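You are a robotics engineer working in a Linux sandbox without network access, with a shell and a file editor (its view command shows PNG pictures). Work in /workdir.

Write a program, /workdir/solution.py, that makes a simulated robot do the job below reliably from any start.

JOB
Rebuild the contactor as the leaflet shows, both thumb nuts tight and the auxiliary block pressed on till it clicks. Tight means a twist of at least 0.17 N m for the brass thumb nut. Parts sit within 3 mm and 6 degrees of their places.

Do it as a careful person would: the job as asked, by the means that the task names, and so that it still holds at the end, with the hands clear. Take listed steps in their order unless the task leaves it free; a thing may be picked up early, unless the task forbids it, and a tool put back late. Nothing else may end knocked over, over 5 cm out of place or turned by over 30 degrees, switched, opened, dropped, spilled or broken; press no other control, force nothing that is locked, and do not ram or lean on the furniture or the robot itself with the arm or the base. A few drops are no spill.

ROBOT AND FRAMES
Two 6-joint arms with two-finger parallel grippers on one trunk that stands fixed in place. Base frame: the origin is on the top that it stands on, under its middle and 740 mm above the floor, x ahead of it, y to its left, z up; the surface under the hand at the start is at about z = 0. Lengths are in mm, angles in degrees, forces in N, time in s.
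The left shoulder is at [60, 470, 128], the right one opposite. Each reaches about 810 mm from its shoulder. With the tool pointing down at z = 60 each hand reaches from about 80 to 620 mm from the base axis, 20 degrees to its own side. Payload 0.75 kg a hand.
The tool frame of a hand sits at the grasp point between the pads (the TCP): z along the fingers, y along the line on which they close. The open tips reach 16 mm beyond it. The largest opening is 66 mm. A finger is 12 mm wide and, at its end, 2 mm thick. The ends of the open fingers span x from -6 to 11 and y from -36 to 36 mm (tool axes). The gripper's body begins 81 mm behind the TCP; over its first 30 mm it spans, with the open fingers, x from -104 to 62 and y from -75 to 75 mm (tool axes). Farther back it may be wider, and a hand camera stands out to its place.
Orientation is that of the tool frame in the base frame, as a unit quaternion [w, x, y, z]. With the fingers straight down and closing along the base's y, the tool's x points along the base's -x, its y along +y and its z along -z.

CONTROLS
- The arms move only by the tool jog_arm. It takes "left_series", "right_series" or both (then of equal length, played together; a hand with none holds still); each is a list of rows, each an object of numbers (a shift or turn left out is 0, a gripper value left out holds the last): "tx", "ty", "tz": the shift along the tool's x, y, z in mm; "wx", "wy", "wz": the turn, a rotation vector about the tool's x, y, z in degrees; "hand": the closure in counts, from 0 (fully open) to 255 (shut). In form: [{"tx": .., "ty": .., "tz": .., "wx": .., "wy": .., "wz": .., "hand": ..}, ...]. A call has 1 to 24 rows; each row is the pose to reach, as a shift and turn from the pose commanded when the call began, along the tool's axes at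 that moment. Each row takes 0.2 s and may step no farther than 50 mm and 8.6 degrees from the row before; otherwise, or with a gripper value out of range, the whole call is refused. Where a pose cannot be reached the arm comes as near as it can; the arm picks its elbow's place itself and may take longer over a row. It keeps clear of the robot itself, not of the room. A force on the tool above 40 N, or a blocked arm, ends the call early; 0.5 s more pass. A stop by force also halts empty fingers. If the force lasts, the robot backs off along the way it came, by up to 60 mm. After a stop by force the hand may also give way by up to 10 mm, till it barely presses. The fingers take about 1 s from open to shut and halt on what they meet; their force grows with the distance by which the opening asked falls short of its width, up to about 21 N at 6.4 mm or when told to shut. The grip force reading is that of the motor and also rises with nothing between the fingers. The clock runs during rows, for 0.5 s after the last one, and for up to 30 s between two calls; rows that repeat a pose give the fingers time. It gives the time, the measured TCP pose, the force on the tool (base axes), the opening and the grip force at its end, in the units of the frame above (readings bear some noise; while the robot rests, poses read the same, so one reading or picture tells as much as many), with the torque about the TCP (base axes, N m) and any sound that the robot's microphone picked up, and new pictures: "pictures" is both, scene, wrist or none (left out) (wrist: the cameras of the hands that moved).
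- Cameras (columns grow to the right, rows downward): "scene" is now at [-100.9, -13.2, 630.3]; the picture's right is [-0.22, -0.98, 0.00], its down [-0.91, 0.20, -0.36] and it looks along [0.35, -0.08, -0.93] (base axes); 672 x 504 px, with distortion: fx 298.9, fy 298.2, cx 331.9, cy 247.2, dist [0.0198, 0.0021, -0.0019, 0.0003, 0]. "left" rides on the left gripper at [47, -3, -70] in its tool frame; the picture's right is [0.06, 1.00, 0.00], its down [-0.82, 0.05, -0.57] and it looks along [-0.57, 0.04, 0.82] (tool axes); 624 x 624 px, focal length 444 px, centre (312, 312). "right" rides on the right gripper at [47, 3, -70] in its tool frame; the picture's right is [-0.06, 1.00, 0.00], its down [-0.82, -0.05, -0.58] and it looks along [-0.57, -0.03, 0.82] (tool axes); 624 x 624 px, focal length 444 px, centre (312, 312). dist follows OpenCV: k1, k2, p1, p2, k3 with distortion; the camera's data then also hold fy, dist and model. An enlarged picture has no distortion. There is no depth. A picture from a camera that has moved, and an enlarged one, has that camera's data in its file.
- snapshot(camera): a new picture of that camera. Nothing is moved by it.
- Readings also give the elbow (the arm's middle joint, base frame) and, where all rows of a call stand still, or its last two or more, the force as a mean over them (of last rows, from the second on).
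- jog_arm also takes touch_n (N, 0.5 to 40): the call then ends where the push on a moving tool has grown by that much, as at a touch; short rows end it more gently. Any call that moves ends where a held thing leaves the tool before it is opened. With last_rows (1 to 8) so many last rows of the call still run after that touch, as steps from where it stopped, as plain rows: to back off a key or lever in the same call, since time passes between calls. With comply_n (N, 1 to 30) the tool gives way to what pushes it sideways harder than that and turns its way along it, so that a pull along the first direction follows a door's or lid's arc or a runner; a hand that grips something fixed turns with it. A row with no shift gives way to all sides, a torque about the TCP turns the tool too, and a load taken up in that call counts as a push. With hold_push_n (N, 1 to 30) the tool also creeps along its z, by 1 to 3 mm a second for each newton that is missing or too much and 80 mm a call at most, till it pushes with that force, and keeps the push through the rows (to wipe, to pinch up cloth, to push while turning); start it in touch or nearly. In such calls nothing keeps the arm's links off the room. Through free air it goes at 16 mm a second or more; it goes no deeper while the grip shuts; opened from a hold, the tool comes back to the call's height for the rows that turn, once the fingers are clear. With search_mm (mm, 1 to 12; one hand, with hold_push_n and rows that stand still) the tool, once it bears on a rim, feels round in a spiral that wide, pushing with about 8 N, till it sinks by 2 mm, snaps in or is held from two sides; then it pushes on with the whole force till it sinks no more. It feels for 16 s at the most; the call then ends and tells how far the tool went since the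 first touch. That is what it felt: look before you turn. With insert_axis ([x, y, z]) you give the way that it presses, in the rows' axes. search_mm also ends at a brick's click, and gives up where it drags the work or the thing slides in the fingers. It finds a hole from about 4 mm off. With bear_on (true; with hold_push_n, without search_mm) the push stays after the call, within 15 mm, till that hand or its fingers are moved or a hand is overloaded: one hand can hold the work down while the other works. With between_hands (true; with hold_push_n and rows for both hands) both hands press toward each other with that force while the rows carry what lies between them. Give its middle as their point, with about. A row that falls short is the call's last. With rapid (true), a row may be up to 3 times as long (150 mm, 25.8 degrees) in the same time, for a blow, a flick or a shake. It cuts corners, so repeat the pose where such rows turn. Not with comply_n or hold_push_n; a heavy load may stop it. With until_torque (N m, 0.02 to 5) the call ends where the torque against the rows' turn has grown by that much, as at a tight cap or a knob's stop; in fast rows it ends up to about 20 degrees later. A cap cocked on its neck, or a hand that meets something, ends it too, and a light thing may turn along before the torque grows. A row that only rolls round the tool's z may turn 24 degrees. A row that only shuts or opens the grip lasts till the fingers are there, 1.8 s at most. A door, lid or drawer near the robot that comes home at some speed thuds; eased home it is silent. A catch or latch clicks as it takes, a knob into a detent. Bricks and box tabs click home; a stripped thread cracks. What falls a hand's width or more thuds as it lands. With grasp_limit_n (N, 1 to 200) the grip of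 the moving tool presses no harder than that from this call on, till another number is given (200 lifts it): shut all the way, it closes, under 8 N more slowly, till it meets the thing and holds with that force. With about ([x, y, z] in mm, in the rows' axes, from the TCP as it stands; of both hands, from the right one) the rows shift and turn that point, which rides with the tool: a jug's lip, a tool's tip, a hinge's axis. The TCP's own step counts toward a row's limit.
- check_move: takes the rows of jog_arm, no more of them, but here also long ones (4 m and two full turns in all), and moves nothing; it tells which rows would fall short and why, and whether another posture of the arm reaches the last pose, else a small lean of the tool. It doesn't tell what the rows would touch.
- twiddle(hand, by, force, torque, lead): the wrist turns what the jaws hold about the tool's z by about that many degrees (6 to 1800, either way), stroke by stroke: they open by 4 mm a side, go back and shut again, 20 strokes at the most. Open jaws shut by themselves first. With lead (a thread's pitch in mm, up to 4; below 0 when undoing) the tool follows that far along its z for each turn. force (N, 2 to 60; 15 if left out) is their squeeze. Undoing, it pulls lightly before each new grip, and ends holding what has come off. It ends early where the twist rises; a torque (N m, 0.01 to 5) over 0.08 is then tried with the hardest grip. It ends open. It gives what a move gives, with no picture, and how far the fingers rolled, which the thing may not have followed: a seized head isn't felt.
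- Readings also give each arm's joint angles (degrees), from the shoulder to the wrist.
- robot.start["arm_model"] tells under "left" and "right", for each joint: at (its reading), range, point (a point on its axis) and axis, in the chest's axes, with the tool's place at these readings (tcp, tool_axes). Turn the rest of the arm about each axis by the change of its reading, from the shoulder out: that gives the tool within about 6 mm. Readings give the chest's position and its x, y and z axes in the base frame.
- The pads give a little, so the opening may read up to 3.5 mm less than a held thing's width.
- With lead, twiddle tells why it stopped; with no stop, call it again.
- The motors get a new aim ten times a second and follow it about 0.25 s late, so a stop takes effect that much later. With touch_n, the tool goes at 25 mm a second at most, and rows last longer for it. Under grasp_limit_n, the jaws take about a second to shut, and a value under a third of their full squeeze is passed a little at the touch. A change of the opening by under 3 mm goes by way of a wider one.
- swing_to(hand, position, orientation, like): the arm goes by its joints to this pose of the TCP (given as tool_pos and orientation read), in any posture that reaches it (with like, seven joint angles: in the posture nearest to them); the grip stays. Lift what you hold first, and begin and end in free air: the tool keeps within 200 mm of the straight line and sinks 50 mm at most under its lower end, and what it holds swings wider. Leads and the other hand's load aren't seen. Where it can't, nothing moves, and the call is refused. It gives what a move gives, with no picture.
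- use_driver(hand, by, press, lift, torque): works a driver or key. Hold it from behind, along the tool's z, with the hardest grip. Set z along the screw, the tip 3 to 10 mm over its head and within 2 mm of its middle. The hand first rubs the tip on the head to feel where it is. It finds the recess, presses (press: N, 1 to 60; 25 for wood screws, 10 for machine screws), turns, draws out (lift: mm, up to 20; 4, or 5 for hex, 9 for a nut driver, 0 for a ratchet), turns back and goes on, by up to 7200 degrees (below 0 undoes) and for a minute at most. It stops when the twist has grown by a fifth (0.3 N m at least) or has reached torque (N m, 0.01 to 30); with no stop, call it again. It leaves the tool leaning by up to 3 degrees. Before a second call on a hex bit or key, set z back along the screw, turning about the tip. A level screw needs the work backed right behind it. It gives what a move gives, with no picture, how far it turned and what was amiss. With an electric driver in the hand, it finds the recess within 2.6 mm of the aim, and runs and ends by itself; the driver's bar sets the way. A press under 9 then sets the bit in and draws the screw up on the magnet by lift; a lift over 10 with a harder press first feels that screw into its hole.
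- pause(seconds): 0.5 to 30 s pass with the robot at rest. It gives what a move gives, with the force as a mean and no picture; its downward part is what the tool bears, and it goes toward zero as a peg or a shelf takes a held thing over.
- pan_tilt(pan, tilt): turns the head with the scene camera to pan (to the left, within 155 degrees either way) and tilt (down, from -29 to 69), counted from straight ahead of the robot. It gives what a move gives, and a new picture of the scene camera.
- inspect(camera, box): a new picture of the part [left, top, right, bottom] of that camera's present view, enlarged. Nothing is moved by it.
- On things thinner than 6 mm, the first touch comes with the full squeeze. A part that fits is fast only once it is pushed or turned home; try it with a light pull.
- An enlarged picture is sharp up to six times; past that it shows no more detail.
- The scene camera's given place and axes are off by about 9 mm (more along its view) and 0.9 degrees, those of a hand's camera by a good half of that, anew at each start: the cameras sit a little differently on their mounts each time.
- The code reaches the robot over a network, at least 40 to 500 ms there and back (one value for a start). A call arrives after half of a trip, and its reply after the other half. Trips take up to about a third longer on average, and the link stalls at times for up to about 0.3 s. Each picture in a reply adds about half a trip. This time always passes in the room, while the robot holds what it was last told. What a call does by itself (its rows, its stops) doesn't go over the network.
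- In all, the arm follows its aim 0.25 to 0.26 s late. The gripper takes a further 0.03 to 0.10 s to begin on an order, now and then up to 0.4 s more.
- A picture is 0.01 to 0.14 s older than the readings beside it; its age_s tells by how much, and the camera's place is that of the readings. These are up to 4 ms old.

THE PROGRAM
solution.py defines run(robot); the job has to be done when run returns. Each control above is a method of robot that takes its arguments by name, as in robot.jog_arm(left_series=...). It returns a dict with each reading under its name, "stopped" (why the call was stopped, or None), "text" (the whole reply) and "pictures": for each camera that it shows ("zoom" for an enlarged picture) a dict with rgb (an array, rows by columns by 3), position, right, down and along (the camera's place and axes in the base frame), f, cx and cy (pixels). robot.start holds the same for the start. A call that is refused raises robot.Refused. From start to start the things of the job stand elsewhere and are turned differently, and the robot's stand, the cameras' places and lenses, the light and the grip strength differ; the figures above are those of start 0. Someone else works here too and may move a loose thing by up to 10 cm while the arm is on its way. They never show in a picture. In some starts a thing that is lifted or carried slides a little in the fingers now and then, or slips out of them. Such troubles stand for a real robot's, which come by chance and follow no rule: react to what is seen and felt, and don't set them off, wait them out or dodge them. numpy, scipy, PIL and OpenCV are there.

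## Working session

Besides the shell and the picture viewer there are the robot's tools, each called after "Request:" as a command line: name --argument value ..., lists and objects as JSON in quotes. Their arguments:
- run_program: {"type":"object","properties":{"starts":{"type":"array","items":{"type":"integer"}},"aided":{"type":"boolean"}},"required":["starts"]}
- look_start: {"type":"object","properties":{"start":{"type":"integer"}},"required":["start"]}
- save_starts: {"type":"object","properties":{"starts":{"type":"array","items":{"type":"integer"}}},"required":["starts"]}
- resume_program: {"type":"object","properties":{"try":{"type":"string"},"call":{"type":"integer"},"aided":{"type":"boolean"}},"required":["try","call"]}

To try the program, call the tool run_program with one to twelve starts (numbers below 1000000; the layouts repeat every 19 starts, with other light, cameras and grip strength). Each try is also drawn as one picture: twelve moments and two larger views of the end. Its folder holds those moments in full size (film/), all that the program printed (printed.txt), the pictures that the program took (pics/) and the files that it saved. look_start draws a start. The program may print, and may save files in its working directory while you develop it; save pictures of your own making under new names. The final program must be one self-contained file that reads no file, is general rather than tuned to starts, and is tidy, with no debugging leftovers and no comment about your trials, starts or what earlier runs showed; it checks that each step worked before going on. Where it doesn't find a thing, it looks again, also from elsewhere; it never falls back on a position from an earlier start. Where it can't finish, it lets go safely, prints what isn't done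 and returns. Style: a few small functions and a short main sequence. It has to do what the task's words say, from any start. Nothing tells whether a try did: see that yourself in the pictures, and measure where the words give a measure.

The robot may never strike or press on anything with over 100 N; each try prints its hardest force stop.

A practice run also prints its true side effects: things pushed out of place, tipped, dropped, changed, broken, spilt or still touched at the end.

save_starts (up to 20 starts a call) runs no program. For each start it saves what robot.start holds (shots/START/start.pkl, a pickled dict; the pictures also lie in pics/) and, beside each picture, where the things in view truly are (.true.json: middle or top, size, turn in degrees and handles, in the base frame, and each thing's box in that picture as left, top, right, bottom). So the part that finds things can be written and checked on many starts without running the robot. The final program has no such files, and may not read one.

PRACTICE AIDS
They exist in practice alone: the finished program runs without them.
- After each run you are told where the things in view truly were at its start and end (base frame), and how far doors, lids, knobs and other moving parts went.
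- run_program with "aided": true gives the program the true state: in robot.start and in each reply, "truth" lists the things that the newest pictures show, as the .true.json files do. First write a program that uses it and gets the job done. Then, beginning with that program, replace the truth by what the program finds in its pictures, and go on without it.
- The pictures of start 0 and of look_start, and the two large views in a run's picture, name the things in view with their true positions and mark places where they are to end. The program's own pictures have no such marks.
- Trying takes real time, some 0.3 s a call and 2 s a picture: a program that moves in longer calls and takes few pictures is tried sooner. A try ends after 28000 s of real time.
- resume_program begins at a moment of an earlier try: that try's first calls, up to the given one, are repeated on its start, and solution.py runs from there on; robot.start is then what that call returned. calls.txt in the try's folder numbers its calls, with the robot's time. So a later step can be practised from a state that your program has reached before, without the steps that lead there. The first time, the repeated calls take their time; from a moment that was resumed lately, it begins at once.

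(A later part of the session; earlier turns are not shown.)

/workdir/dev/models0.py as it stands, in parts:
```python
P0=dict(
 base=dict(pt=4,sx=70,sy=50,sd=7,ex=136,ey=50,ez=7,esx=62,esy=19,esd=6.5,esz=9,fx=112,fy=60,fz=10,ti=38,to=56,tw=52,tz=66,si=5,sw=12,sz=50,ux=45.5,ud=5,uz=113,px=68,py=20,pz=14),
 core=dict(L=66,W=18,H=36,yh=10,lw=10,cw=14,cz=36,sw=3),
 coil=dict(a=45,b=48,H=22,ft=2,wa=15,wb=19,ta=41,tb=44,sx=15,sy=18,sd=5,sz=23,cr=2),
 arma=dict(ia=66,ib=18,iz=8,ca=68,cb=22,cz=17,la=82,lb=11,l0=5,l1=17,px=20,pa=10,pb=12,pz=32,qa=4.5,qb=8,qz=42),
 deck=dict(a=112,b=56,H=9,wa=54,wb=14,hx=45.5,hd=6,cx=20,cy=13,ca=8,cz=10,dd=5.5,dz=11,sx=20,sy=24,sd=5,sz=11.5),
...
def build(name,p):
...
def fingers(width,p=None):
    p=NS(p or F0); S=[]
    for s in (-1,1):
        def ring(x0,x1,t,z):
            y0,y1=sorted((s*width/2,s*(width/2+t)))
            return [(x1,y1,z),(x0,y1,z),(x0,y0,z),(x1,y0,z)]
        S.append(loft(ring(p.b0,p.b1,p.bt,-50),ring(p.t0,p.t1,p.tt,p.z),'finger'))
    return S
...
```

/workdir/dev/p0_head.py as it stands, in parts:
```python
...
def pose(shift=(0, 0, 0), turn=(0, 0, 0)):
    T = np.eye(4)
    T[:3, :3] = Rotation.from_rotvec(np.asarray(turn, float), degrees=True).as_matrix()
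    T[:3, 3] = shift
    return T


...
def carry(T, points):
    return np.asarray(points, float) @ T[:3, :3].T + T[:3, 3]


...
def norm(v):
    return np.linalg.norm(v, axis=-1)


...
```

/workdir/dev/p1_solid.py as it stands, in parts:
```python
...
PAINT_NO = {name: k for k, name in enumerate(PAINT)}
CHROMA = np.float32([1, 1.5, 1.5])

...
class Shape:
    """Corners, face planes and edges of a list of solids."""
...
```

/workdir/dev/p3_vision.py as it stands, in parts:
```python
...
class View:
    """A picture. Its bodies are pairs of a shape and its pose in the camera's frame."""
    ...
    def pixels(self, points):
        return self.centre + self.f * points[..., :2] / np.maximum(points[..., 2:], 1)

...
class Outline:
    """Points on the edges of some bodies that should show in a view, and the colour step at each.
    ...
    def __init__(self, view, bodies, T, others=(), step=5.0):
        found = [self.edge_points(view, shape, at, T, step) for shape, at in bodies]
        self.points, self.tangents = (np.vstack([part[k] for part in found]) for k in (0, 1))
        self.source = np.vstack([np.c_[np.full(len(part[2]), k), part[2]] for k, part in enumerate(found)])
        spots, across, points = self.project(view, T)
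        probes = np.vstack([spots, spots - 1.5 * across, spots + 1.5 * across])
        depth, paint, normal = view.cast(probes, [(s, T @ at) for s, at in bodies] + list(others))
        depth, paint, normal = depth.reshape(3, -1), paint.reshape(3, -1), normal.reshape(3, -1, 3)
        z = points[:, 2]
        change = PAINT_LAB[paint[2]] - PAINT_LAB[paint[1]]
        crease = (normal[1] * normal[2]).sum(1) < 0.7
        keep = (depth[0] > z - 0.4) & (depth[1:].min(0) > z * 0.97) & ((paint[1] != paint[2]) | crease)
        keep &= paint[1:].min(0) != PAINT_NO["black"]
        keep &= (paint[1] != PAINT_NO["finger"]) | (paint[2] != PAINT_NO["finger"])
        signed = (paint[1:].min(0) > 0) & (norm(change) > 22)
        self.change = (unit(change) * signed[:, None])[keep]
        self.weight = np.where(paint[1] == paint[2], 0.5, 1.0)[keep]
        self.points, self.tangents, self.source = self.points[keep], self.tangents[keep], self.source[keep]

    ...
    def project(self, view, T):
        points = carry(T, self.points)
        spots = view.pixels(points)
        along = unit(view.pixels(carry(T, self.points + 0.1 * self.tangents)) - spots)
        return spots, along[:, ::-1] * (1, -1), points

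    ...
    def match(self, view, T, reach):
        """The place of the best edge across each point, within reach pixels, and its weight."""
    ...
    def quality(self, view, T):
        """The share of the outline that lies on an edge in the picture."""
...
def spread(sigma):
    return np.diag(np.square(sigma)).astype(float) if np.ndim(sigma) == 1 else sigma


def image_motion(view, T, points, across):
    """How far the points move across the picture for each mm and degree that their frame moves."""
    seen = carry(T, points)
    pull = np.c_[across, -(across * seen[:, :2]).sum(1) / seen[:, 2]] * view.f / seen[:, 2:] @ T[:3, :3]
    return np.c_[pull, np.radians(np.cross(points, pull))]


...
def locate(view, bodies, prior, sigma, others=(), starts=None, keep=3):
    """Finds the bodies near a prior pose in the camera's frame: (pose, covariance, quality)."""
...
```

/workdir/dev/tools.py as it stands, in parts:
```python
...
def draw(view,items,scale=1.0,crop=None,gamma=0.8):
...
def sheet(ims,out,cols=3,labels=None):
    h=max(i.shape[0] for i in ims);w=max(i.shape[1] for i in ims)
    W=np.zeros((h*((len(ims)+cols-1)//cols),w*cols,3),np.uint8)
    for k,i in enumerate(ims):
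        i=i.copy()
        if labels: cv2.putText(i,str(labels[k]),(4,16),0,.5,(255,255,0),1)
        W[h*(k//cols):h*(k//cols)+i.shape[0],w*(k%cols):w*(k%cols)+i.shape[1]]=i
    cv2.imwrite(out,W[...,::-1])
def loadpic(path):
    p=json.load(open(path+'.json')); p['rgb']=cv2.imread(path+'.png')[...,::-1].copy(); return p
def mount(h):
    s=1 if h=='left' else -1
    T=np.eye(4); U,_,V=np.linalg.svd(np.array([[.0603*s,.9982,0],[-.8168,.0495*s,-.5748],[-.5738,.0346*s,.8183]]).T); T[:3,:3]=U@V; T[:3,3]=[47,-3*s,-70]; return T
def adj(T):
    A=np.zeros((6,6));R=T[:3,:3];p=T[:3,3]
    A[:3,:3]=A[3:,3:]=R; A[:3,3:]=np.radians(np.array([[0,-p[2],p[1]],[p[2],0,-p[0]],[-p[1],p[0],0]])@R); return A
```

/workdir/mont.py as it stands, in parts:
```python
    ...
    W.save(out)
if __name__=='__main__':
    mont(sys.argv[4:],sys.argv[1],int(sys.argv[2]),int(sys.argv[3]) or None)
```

View /tmp/a.png

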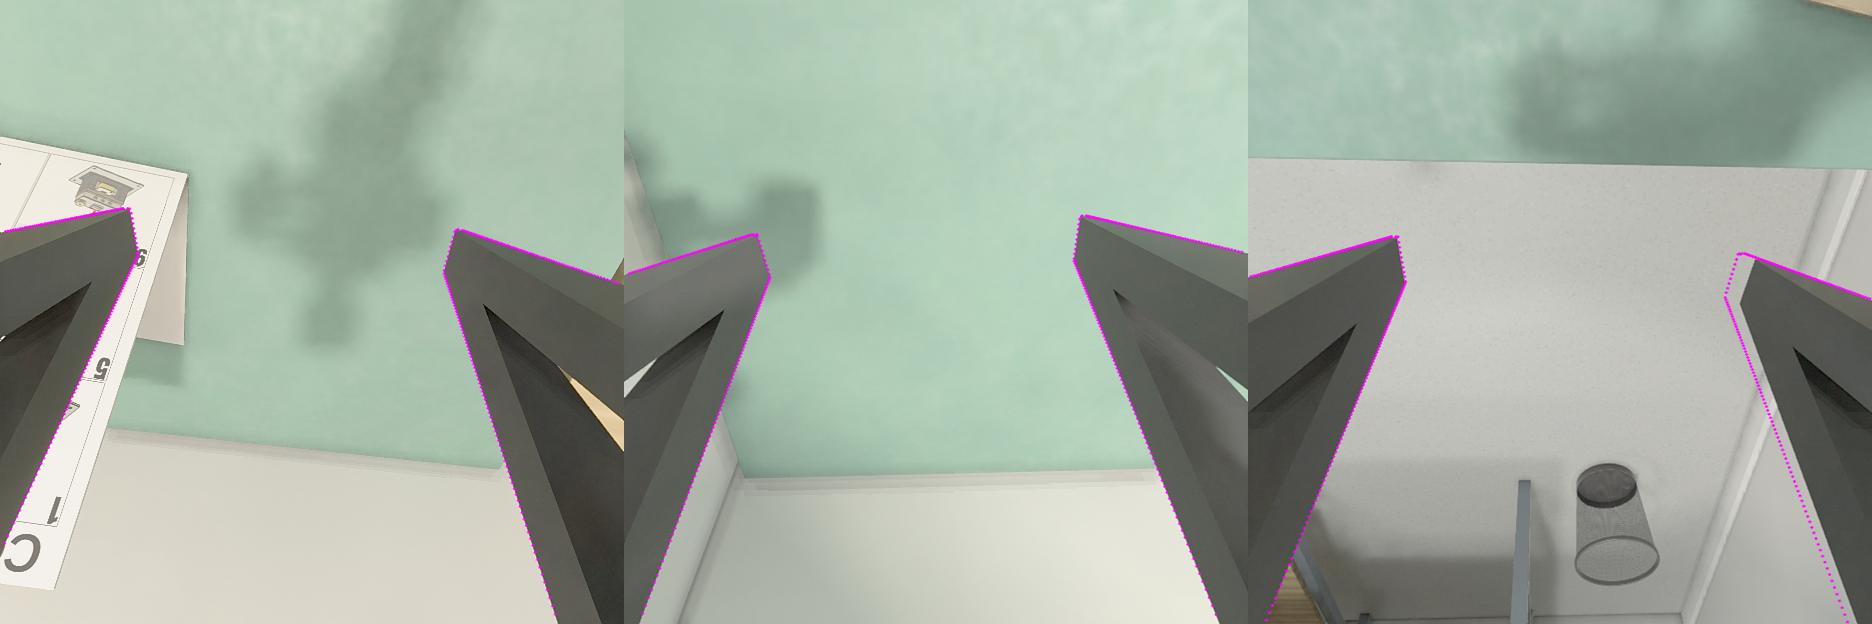

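```bash
cd /workdir; sed -i 's/^F0=.*/F0=dict(b0=-12.9,b1=24.7,bt=19.7,t0=-1.9,t1=8.3,tt=1.2,z=16)/' dev/models0.py; cat > dev/ba.py <<'EOF'
exec(open('/workdir/dev/tools.py').read()); exec(open('/workdir/dev/models0.py').read())
import glob,copy
def kind(n):
    for k in ('board','base','core','coil','arma','deck','hood','bridge','nut','aux'):
        if k in n: return k
def init():
    st=pickle.load(open('/workdir/runs/005_start3/log.pkl','rb'))[0][2]
    things=[[kind(t['name']),pose((t['centre'][0],t['centre'][1],t['foot_top_z'][0]),(0,0,t['yaw']))] for t in st['truth'] if kind(t['name'])]
    if sum(k=='board' for k,_ in things)<2: print('boards?')
    P=copy.deepcopy(P0); SH={k:Shape(build(k,P[k])) for k in P}; FS=Shape(fingers(66))
    files=sorted(glob.glob('/workdir/runs/005_start3/pics/*t.json')+glob.glob('/workdir/runs/003_start3/pics/*t.json')+glob.glob('/workdir/runs/002_start3/pics/0[01][06789]_zoom.json'))
    views=[]; FT={}
    for f in files:
        v=View(loadpic(f[:-5])); h=f[:-5].split('_')[-1]
        if '000_' in f:
            FT[h]=locate(v,[(FS,np.eye(4))],inv(mount(h)),[4,4,4,.5,.5,.5],starts=[pose((0,0,z))@inv(mount(h)) for z in (-8,-4,0,4,8)])[0]; print(h,six(mount(h)@FT[h])); continue
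        oth=[(FS,FT[h])] if h in FT else []
        A=adj(v.told); sig=A@spread([6,6,6,2,2,2] if h!='zoom' else [7,7,7,.7,.7,.7])@A.T
        T,_,q=locate(v,[(SH[k],T) for k,T in things],inv(v.told),sig,oth,starts=[pose((0,0,z),(0,0,a))@inv(v.told) for z in (-8,0,8) for a in (-3,0,3)])
        print(f[14:],round(q,2),six(inv(v.told)@inv(T)))
        views.append(dict(f=f[:-5],T=T,oth=FT.get(h)))
    return dict(things=things,views=views,P=P)
FIX={'core':['L'],'deck':['a'],'hood':['a'],'board':['H']}
def step(S,reach,free=None):
    P=S['P']; SH={k:Shape(build(k,P[k])) for k in P}; FS=Shape(fingers(66))
    keys=[(k,p) for k in P for p in P[k] if p not in FIX.get(k,[]) and (free is None or k in free)]
    D={}
    for k,p in keys:
        Q=dict(P[k]);Q[p]+=.01; D[k,p]=(Shape(build(k,Q)).corners-SH[k].corners)/.01
    nk,nt,nv=len(keys),len(S['things']),len(S['views']); n=nk+3*nt+6*nv
    H=np.zeros((n,n)); g=np.zeros(n); cost=[]
    for vi,V in enumerate(S['views']):
        if V['f'] not in VC: VC[V['f']]=View(loadpic(V['f']))
        v=VC[V['f']]; T=V['T']; oth=[(FS,V['oth'])] if V['oth'] is not None else []
        ol=Outline(v,[(SH[k],at) for k,at in S['things']],T,oth,3)
        fo,ac,w=ol.match(v,T,reach); miss=((fo-ol.project(v,T)[0])*ac).sum(1)
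        w=w/(1+(miss/(.35*reach))**2)**2*.3/(.25*reach)**2
        Jc=image_motion(v,T,ol.points,ac); J=np.zeros((len(w),nk+3*nt+6)); J[:,-6:]=Jc
        for ti,(k,at) in enumerate(S['things']):
            m=ol.source[:,0]==ti
            if not m.any(): continue
            s=ol.source[m]; pull=Jc[m,:3]@at[:3,:3]; loc=carry(inv(at),ol.points[m])
            J[m,nk+3*ti:nk+3*ti+3]=np.c_[pull[:,:2],np.radians(np.cross(loc,pull)[:,2])]
            for j,(kk,p) in enumerate(keys):
                if kk==k: J[m,j]=((D[kk,p][s[:,1].astype(int)]*(1-s[:,3:])+D[kk,p][s[:,2].astype(int)]*s[:,3:])*pull).sum(1)
        idx=np.r_[np.arange(nk+3*nt),nk+3*nt+6*vi+np.arange(6)]
        H[np.ix_(idx,idx)]+=J.T@(J*w[:,None]); g[idx]+=J.T@(w*miss); cost.append(ol.quality(v,T))
    H+=np.eye(n)*.3
    b=[i for i,(k,_) in enumerate(S['things']) if k=='base'][0]
    for i in range(3): H[nk+3*b+i,nk+3*b+i]+=1e6
    C=np.linalg.inv(H); x=C@g
    S['sd']={}
    for j,(k,p) in enumerate(keys): P[k][p]+=x[j]; S['sd'][k,p]=np.sqrt(C[j,j])
    for ti,t in enumerate(S['things']): d=x[nk+3*ti:][:3]; t[1]=t[1]@pose((d[0],d[1],0),(0,0,d[2]))
    for vi,V in enumerate(S['views']): d=x[nk+3*nt+6*vi:][:6]; V['T']=V['T']@pose(d[:3],d[3:])
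    print(reach,'quality',np.mean(cost).round(3),np.min(cost).round(2),flush=True)
VC={}
def report(S):
    for k in S['P']: print(k,' '.join('%s=%.2f%s'%(p,x,'?' if S['sd'].get((k,p),0)>.25 else '') for p,x in S['P'][k].items()))
def show(S,names,out,cols=3,scale=1,focus=None):
    SH={k:Shape(build(k,S['P'][k])) for k in S['P']}; FS=Shape(fingers(66)); ims=[]
    for i,nm in enumerate(names):
        V=[V for V in S['views'] if nm in V['f']][0]; v=View(loadpic(V['f'])); oth=[(FS,V['oth'])] if V['oth'] is not None else []
        ol=Outline(v,[(SH[k],at) for k,at in S['things']],V['T'],oth,4); crop=None; sc=scale
        if focus:
            c=[v.pixels(carry(V['T']@at,SH[k].corners)) for k,at in S['things'] if k==focus[i]]
            c=min(c,key=lambda c:norm(c.mean(0)-[312,200])); r=int(min((c.max(0)-c.min(0)).max()/2+10,250)); m=np.clip((c.max(0)+c.min(0))/2,r,v.size-r).astype(int)
            crop=[m[0]-r,m[1]-r,m[0]+r,m[1]+r]; sc=scale*624/(2*r)
        ims.append(draw(v,[(ol,V['T'],(0,255,255))],sc,crop,.6))
    sheet(ims,out,cols,names)
if __name__=='__main__':
    S=init()
    for r in (10,10,8,8,6,6,4,4,3,3): step(S,r)
    report(S); pickle.dump(S,open('/workdir/dev/ba.pkl','wb'))
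    show(S,['008_left','016_left','019_left','032_left','035_left','006_zoom'],'/tmp/a.png',focus=['base']*6)
EOF
time python3 dev/ba.py
```

```text
002_start3/pics/006_zoom.json 0.78 [-11.89 -24.06 -19.28  -0.85  -0.92  -0.15]
002_start3/pics/007_zoom.json 0.44 [-15.54  -1.51 -22.53   1.02  -0.57  -0.07]
002_start3/pics/008_zoom.json 0.5 [ -6.93  -5.1  -18.03   0.67  -1.31   0.07]
002_start3/pics/009_zoom.json 0.62 [ -9.38 -20.91 -20.34  -0.38  -1.16   0.21]
002_start3/pics/010_zoom.json 0.46 [-26.47 -37.1   -3.68  -2.11   0.46  -0.12]
left [ 2.19 -4.02 -1.54  0.55  0.12  0.71]
right [ 1.5  -2.82 -1.85  0.91 -0.21  0.38]
003_start3/pics/006_left.json 0.63 [-8.7  -0.22  3.38 -2.15  0.21 -4.64]
003_start3/pics/052_left.json 0.41 [-1.32  3.48  1.99 -1.55 -0.5  -4.45]
003_start3/pics/057_left.json 0.24 [ 1.12  3.64  8.35 -2.57  0.03 -3.69]
003_start3/pics/060_left.json 0.23 [-7.2   3.07  7.3  -1.4  -1.7  -4.48]
003_start3/pics/064_left.json 0.22 [-6.31  8.22  6.59 -1.   -0.02 -3.84]
003_start3/pics/067_left.json 0.27 [-5.11  5.68  6.77 -2.68  1.14 -3.4 ]
003_start3/pics/071_left.json 0.49 [-8.05  5.69  6.97 -2.84  1.58 -4.14]
003_start3/pics/077_right.json 0.38 [ 6.51  2.56  5.13  0.05  3.8  -2.39]
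003_start3/pics/081_right.json 0.38 [ 3.28  1.91  3.04 -0.5   4.61 -2.62]
003_start3/pics/084_right.json 0.51 [ 8.76  0.44  2.93 -0.28  3.69 -2.3 ]
003_start3/pics/088_right.json 0.47 [ 4.79  0.97  5.01 -1.76  2.95 -2.97]
003_start3/pics/092_right.json 0.62 [ 3.11 -1.39 -1.99  1.69  3.79 -2.13]
left [ 2.19 -4.02 -1.54  0.55  0.12  0.71]
right [ 1.5  -2.82 -1.85  0.91 -0.21  0.38]
005_start3/pics/008_left.json 0.58 [-7.3  -1.2   5.06 -2.2  -0.57 -3.57]
005_start3/pics/012_left.json 0.63 [-9.4   0.6   3.01 -2.04  0.52 -4.86]
005_start3/pics/016_left.json 0.55 [-8.76 -2.32 -6.94  2.23  0.68 -4.72]
005_start3/pics/019_left.json 0.61 [-4.16 -6.88 -8.24  3.34  2.27 -2.91]
005_start3/pics/023_left.json 0.74 [-5.81 -7.29 -4.68  2.44  1.46 -3.73]
005_start3/pics/028_left.json 0.64 [-4.8   3.43  7.25 -3.53  3.39 -2.76]
005_start3/pics/032_left.json 0.64 [-0.33  5.64  8.21 -2.75  4.41 -1.23]
005_start3/pics/035_left.json 0.57 [-3.64  0.49  6.74 -3.39  3.26 -4.23]
005_start3/pics/041_left.json 0.25 [-4.16  3.02  6.12 -1.67 -2.6  -3.83]
005_start3/pics/044_left.json 0.56 [-2.28  8.39  9.92 -2.34  4.7  -2.63]
005_start3/pics/048_left.json 0.61 [ 5.33  5.34  8.08 -0.2   5.88 -0.9 ]
005_start3/pics/052_left.json 0.55 [ 1.43 11.22  9.9  -2.88  4.36 -2.44]
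005_start3/pics/056_left.json 0.24 [-11.27   7.77   7.54  -0.58   0.51  -3.66]
005_start3/pics/059_left.json 0.43 [ 0.86  5.34  7.53 -1.47  5.28 -1.8 ]
005_start3/pics/063_left.json 0.21 [-5.51 -5.17  0.19  1.33  0.1  -3.  ]
005_start3/pics/067_left.json 0.33 [-4.78  5.89  3.08 -2.22  0.88 -4.04]
005_start3/pics/070_left.json 0.4 [-7.61  1.66 -1.84  0.53  0.26 -5.44]
005_start3/pics/074_left.json 0.4 [ 0.28 -4.31 -9.89  3.55  2.98 -3.2 ]
005_start3/pics/078_left.json 0.53 [-3.82 -6.13 -2.97  0.4  -0.24 -5.12]
005_start3/pics/083_left.json 0.6 [ 3.3  10.45  8.13 -2.25  4.71 -2.19]
005_start3/pics/088_left.json 0.53 [ 1.33  9.06  7.13 -1.82  4.77 -1.9 ]
005_start3/pics/094_right.json 0.41 [ 0.65  0.79  6.19 -0.48  6.31 -1.41]
005_start3/pics/098_right.json 0.48 [-2.16  2.13  6.98 -1.89  1.56 -3.38]
005_start3/pics/101_right.json 0.47 [-7.66 -1.22 10.63 -0.72  1.67 -4.86]
005_start3/pics/105_right.json 0.32 [ 4.39  1.95  2.71 -0.78  4.85 -2.7 ]
005_start3/pics/108_right.json 0.38 [ 4.89  1.71 -2.2   2.3   3.24 -2.15]
005_start3/pics/112_right.json 0.29 [ 2.38 -1.26 -6.82  3.61  0.58 -4.45]
005_start3/pics/115_right.json 0.52 [ 1.87 -5.53 -2.31  2.42  3.78 -2.63]
005_start3/pics/119_right.json 0.57 [-2.8  -4.83 -4.73  2.61  0.97 -5.38]
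005_start3/pics/122_right.json 0.63 [-0.9  -2.06 -5.61  3.46  1.55 -4.41]
005_start3/pics/127_right.json 0.56 [ 0.11 -0.38 -4.16  3.05  4.36 -1.4 ]
005_start3/pics/131_right.json 0.51 [ 2.95  1.35 -6.35  2.83  3.87 -1.87]
005_start3/pics/135_right.json 0.53 [ 5.86  1.2   4.44 -1.58  3.86 -2.89]
10 quality 0.477 0.2
10 quality 0.542 0.2
8 quality 0.58 0.21
8 quality 0.61 0.22
6 quality 0.635 0.22
6 quality 0.659 0.23
4 quality 0.675 0.25
4 quality 0.688 0.26
3 quality 0.693 0.27
3 quality 0.696 0.27
base pt=6.38 sx=69.34 sy=49.22 sd=5.92 ex=136.20? ey=49.79? ez=7.87? esx=63.00 esy=20.20 esd=6.29? esz=10.16 fx=112.05? fy=60.06? fz=10.00? ti=37.49 to=55.96 tw=55.58 tz=70.07 si=4.35? sw=12.47? sz=49.78? ux=46.37 ud=4.88 uz=113.25 px=68.00? py=20.00? pz=14.00?
core L=66.00 W=17.98 H=36.15 yh=12.03 lw=8.89 cw=13.98 cz=36.14 sw=2.39
coil a=45.36 b=48.40 H=21.68 ft=0.67 wa=15.28 wb=19.39 ta=41.00? tb=44.00? sx=15.08 sy=18.09 sd=4.80 sz=22.92 cr=2.00?
arma ia=66.31 ib=17.81 iz=9.56 ca=68.09 cb=22.08 cz=15.85 la=82.25 lb=10.00 l0=1.00 l1=15.35 px=22.08 pa=8.97 pb=12.97 pz=32.38 qa=3.98 qb=7.97 qz=41.45
deck a=112.00 b=55.86 H=9.83 wa=55.41 wb=15.27 hx=46.26 hd=5.94 cx=22.14 cy=13.67 ca=7.91 cz=11.73 dd=5.63 dz=11.99 sx=22.12 sy=25.05 sd=4.67 sz=12.22
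hood a=112.00 b=43.07 H=21.45 hx=45.95 hd=5.99 fa=28.65 fb=20.54 wa=24.49 wb=15.24 fz=27.92 vx=22.04 vp=4.00 va=1.53 v0=4.69 v1=21.33
bridge a=10.65 b=33.55 H=8.96 wa=5.12 wb=9.21 dy=12.64? dd=6.37? dz=8.94?
nut d=23.46 H=14.57 hd=5.47 z0=4.35
aux a=31.83 b=41.83 z0=6.77 z1=24.38 ka=31.57 kb=15.80 kz=31.43 ba=9.47? sx=7.95 sy=14.48 sd=5.32 sz=26.32
board a=199.54 b=229.76 H=10.00
real	1m25.355s
user	1m47.616s
sys	0m1.114s
```

View /tmp/a.png

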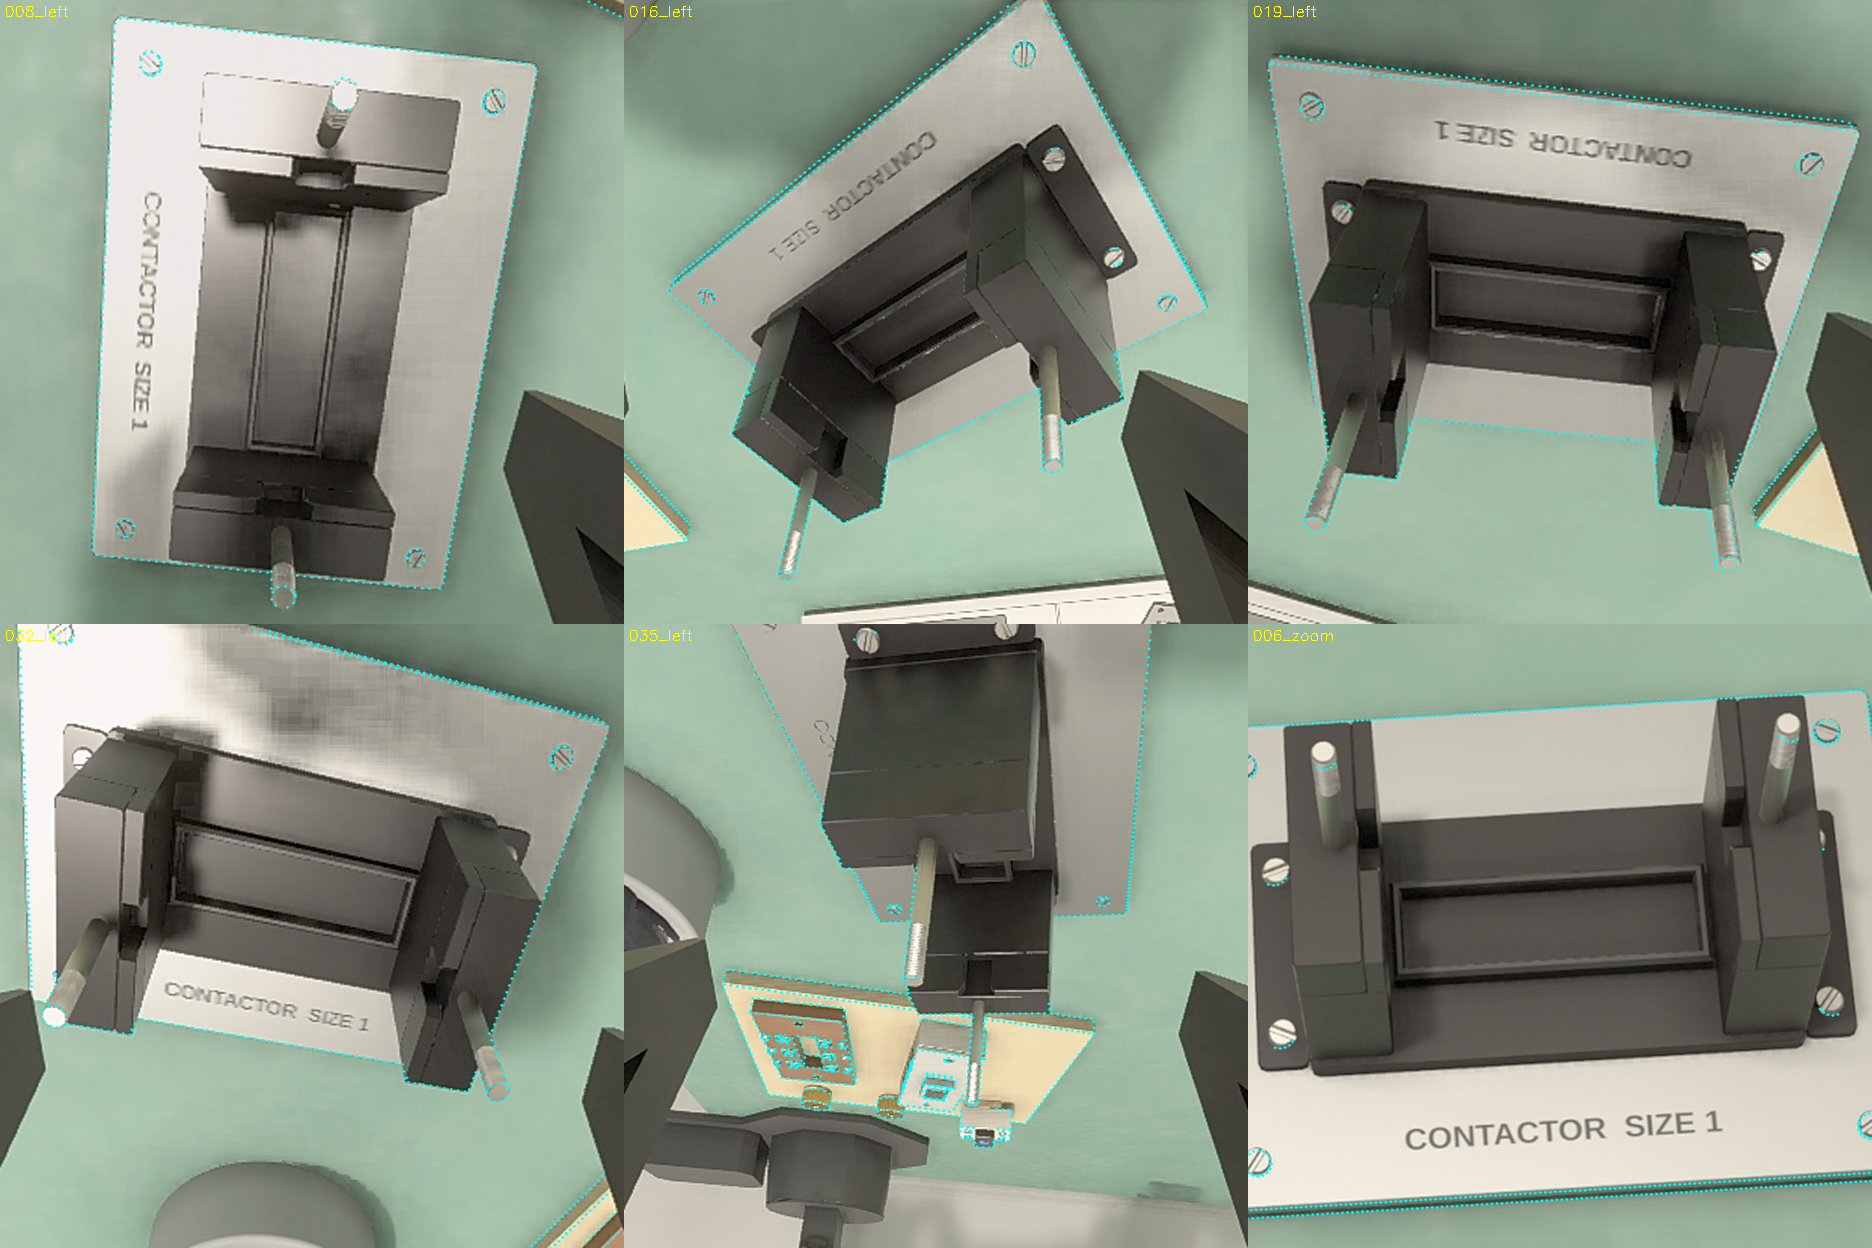

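```bash
cd /workdir; python3 - <<'EOF'
s=open('dev/p3_vision.py').read()
s=s.replace('''        keep &= paint[1:].min(0) != PAINT_NO["black"]
        keep &= (paint[1] != PAINT_NO["finger"]) | (paint[2] != PAINT_NO["finger"])
''','''        keep &= ~np.isin(paint[1:], DARK).all(0)
''')
open('dev/p3_vision.py','w').write(s)
s=open('dev/p1_solid.py').read()
s=s.replace('''CHROMA =''','''DARK = [PAINT_NO["black"], PAINT_NO["finger"]]
CHROMA =''')
open('dev/p1_solid.py','w').write(s)
EOF
export OMP_NUM_THREADS=1 OPENBLAS_NUM_THREADS=1
cat > /tmp/t3.py <<'EOF'
__name__='x'; exec(open('/workdir/dev/ba.py').read())
S=pickle.load(open('/workdir/dev/ba.pkl','rb'))
S['P']['base'].update(pt=4,sx=69,sy=49,fy=64,ex=136,ey=52)
DARK=[PAINT_NO['finger']]
for r in (8,6,6,4,4,3): step(S,r)
report(S); pickle.dump(S,open('/workdir/dev/ba.pkl','wb'))
show(S,['016_left','032_left','006_zoom','3/pics/056_left','3/pics/059_left','007_zoom','3/pics/070_left','3/pics/074_left','3/pics/083_left'],'/tmp/a.png',focus=['base']*3+['coil']*3+['arma','arma','bridge'])
EOF
time python3 /tmp/t3.py
```

```text
8 quality 0.613 0.24
6 quality 0.641 0.24
6 quality 0.66 0.25
4 quality 0.668 0.25
4 quality 0.674 0.26
3 quality 0.678 0.26
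base pt=6.55 sx=69.23 sy=49.21 sd=6.00 ex=136.85 ey=56.04 ez=7.74 esx=62.41 esy=20.18 esd=6.02 esz=11.14 fx=110.95? fy=60.64 fz=10.94 ti=37.37 to=56.21 tw=55.75 tz=69.94 si=4.30 sw=13.74 sz=50.56 ux=46.29 ud=4.95 uz=113.50 px=68.89 py=21.27 pz=15.47
core L=66.00 W=18.01 H=36.19 yh=12.07 lw=8.88 cw=14.00 cz=36.17 sw=2.39
coil a=45.45 b=48.43 H=21.58 ft=0.41 wa=15.37 wb=19.46 ta=41.00? tb=44.00? sx=15.12 sy=18.11 sd=4.77 sz=22.84 cr=2.00?
arma ia=66.29 ib=17.94 iz=9.52 ca=68.12 cb=22.08 cz=15.82 la=82.26 lb=9.97 l0=0.90 l1=15.30 px=22.09 pa=8.96 pb=12.96 pz=32.35 qa=3.98 qb=7.97 qz=41.44
deck a=112.00 b=55.86 H=9.85 wa=55.39 wb=15.28 hx=46.27 hd=5.95 cx=22.15 cy=13.69 ca=7.87 cz=11.73 dd=5.65 dz=11.96 sx=22.15 sy=25.07 sd=4.68 sz=12.20
hood a=112.00 b=43.11 H=21.37 hx=45.98 hd=6.00 fa=28.64 fb=20.48 wa=24.66 wb=15.27 fz=27.80 vx=22.06 vp=4.01 va=1.54 v0=4.66 v1=21.27
bridge a=10.65 b=33.58 H=8.96 wa=5.11 wb=9.17 dy=12.67? dd=6.39? dz=8.87?
nut d=23.47 H=14.50 hd=5.45 z0=4.26
aux a=31.72 b=41.65 z0=6.64 z1=24.74 ka=31.61 kb=15.79 kz=31.44 ba=7.02 sx=7.96 sy=14.47 sd=5.32 sz=26.38
board a=199.58 b=229.87 H=10.00
real	0m32.388s
user	0m26.908s
sys	0m0.680s
```

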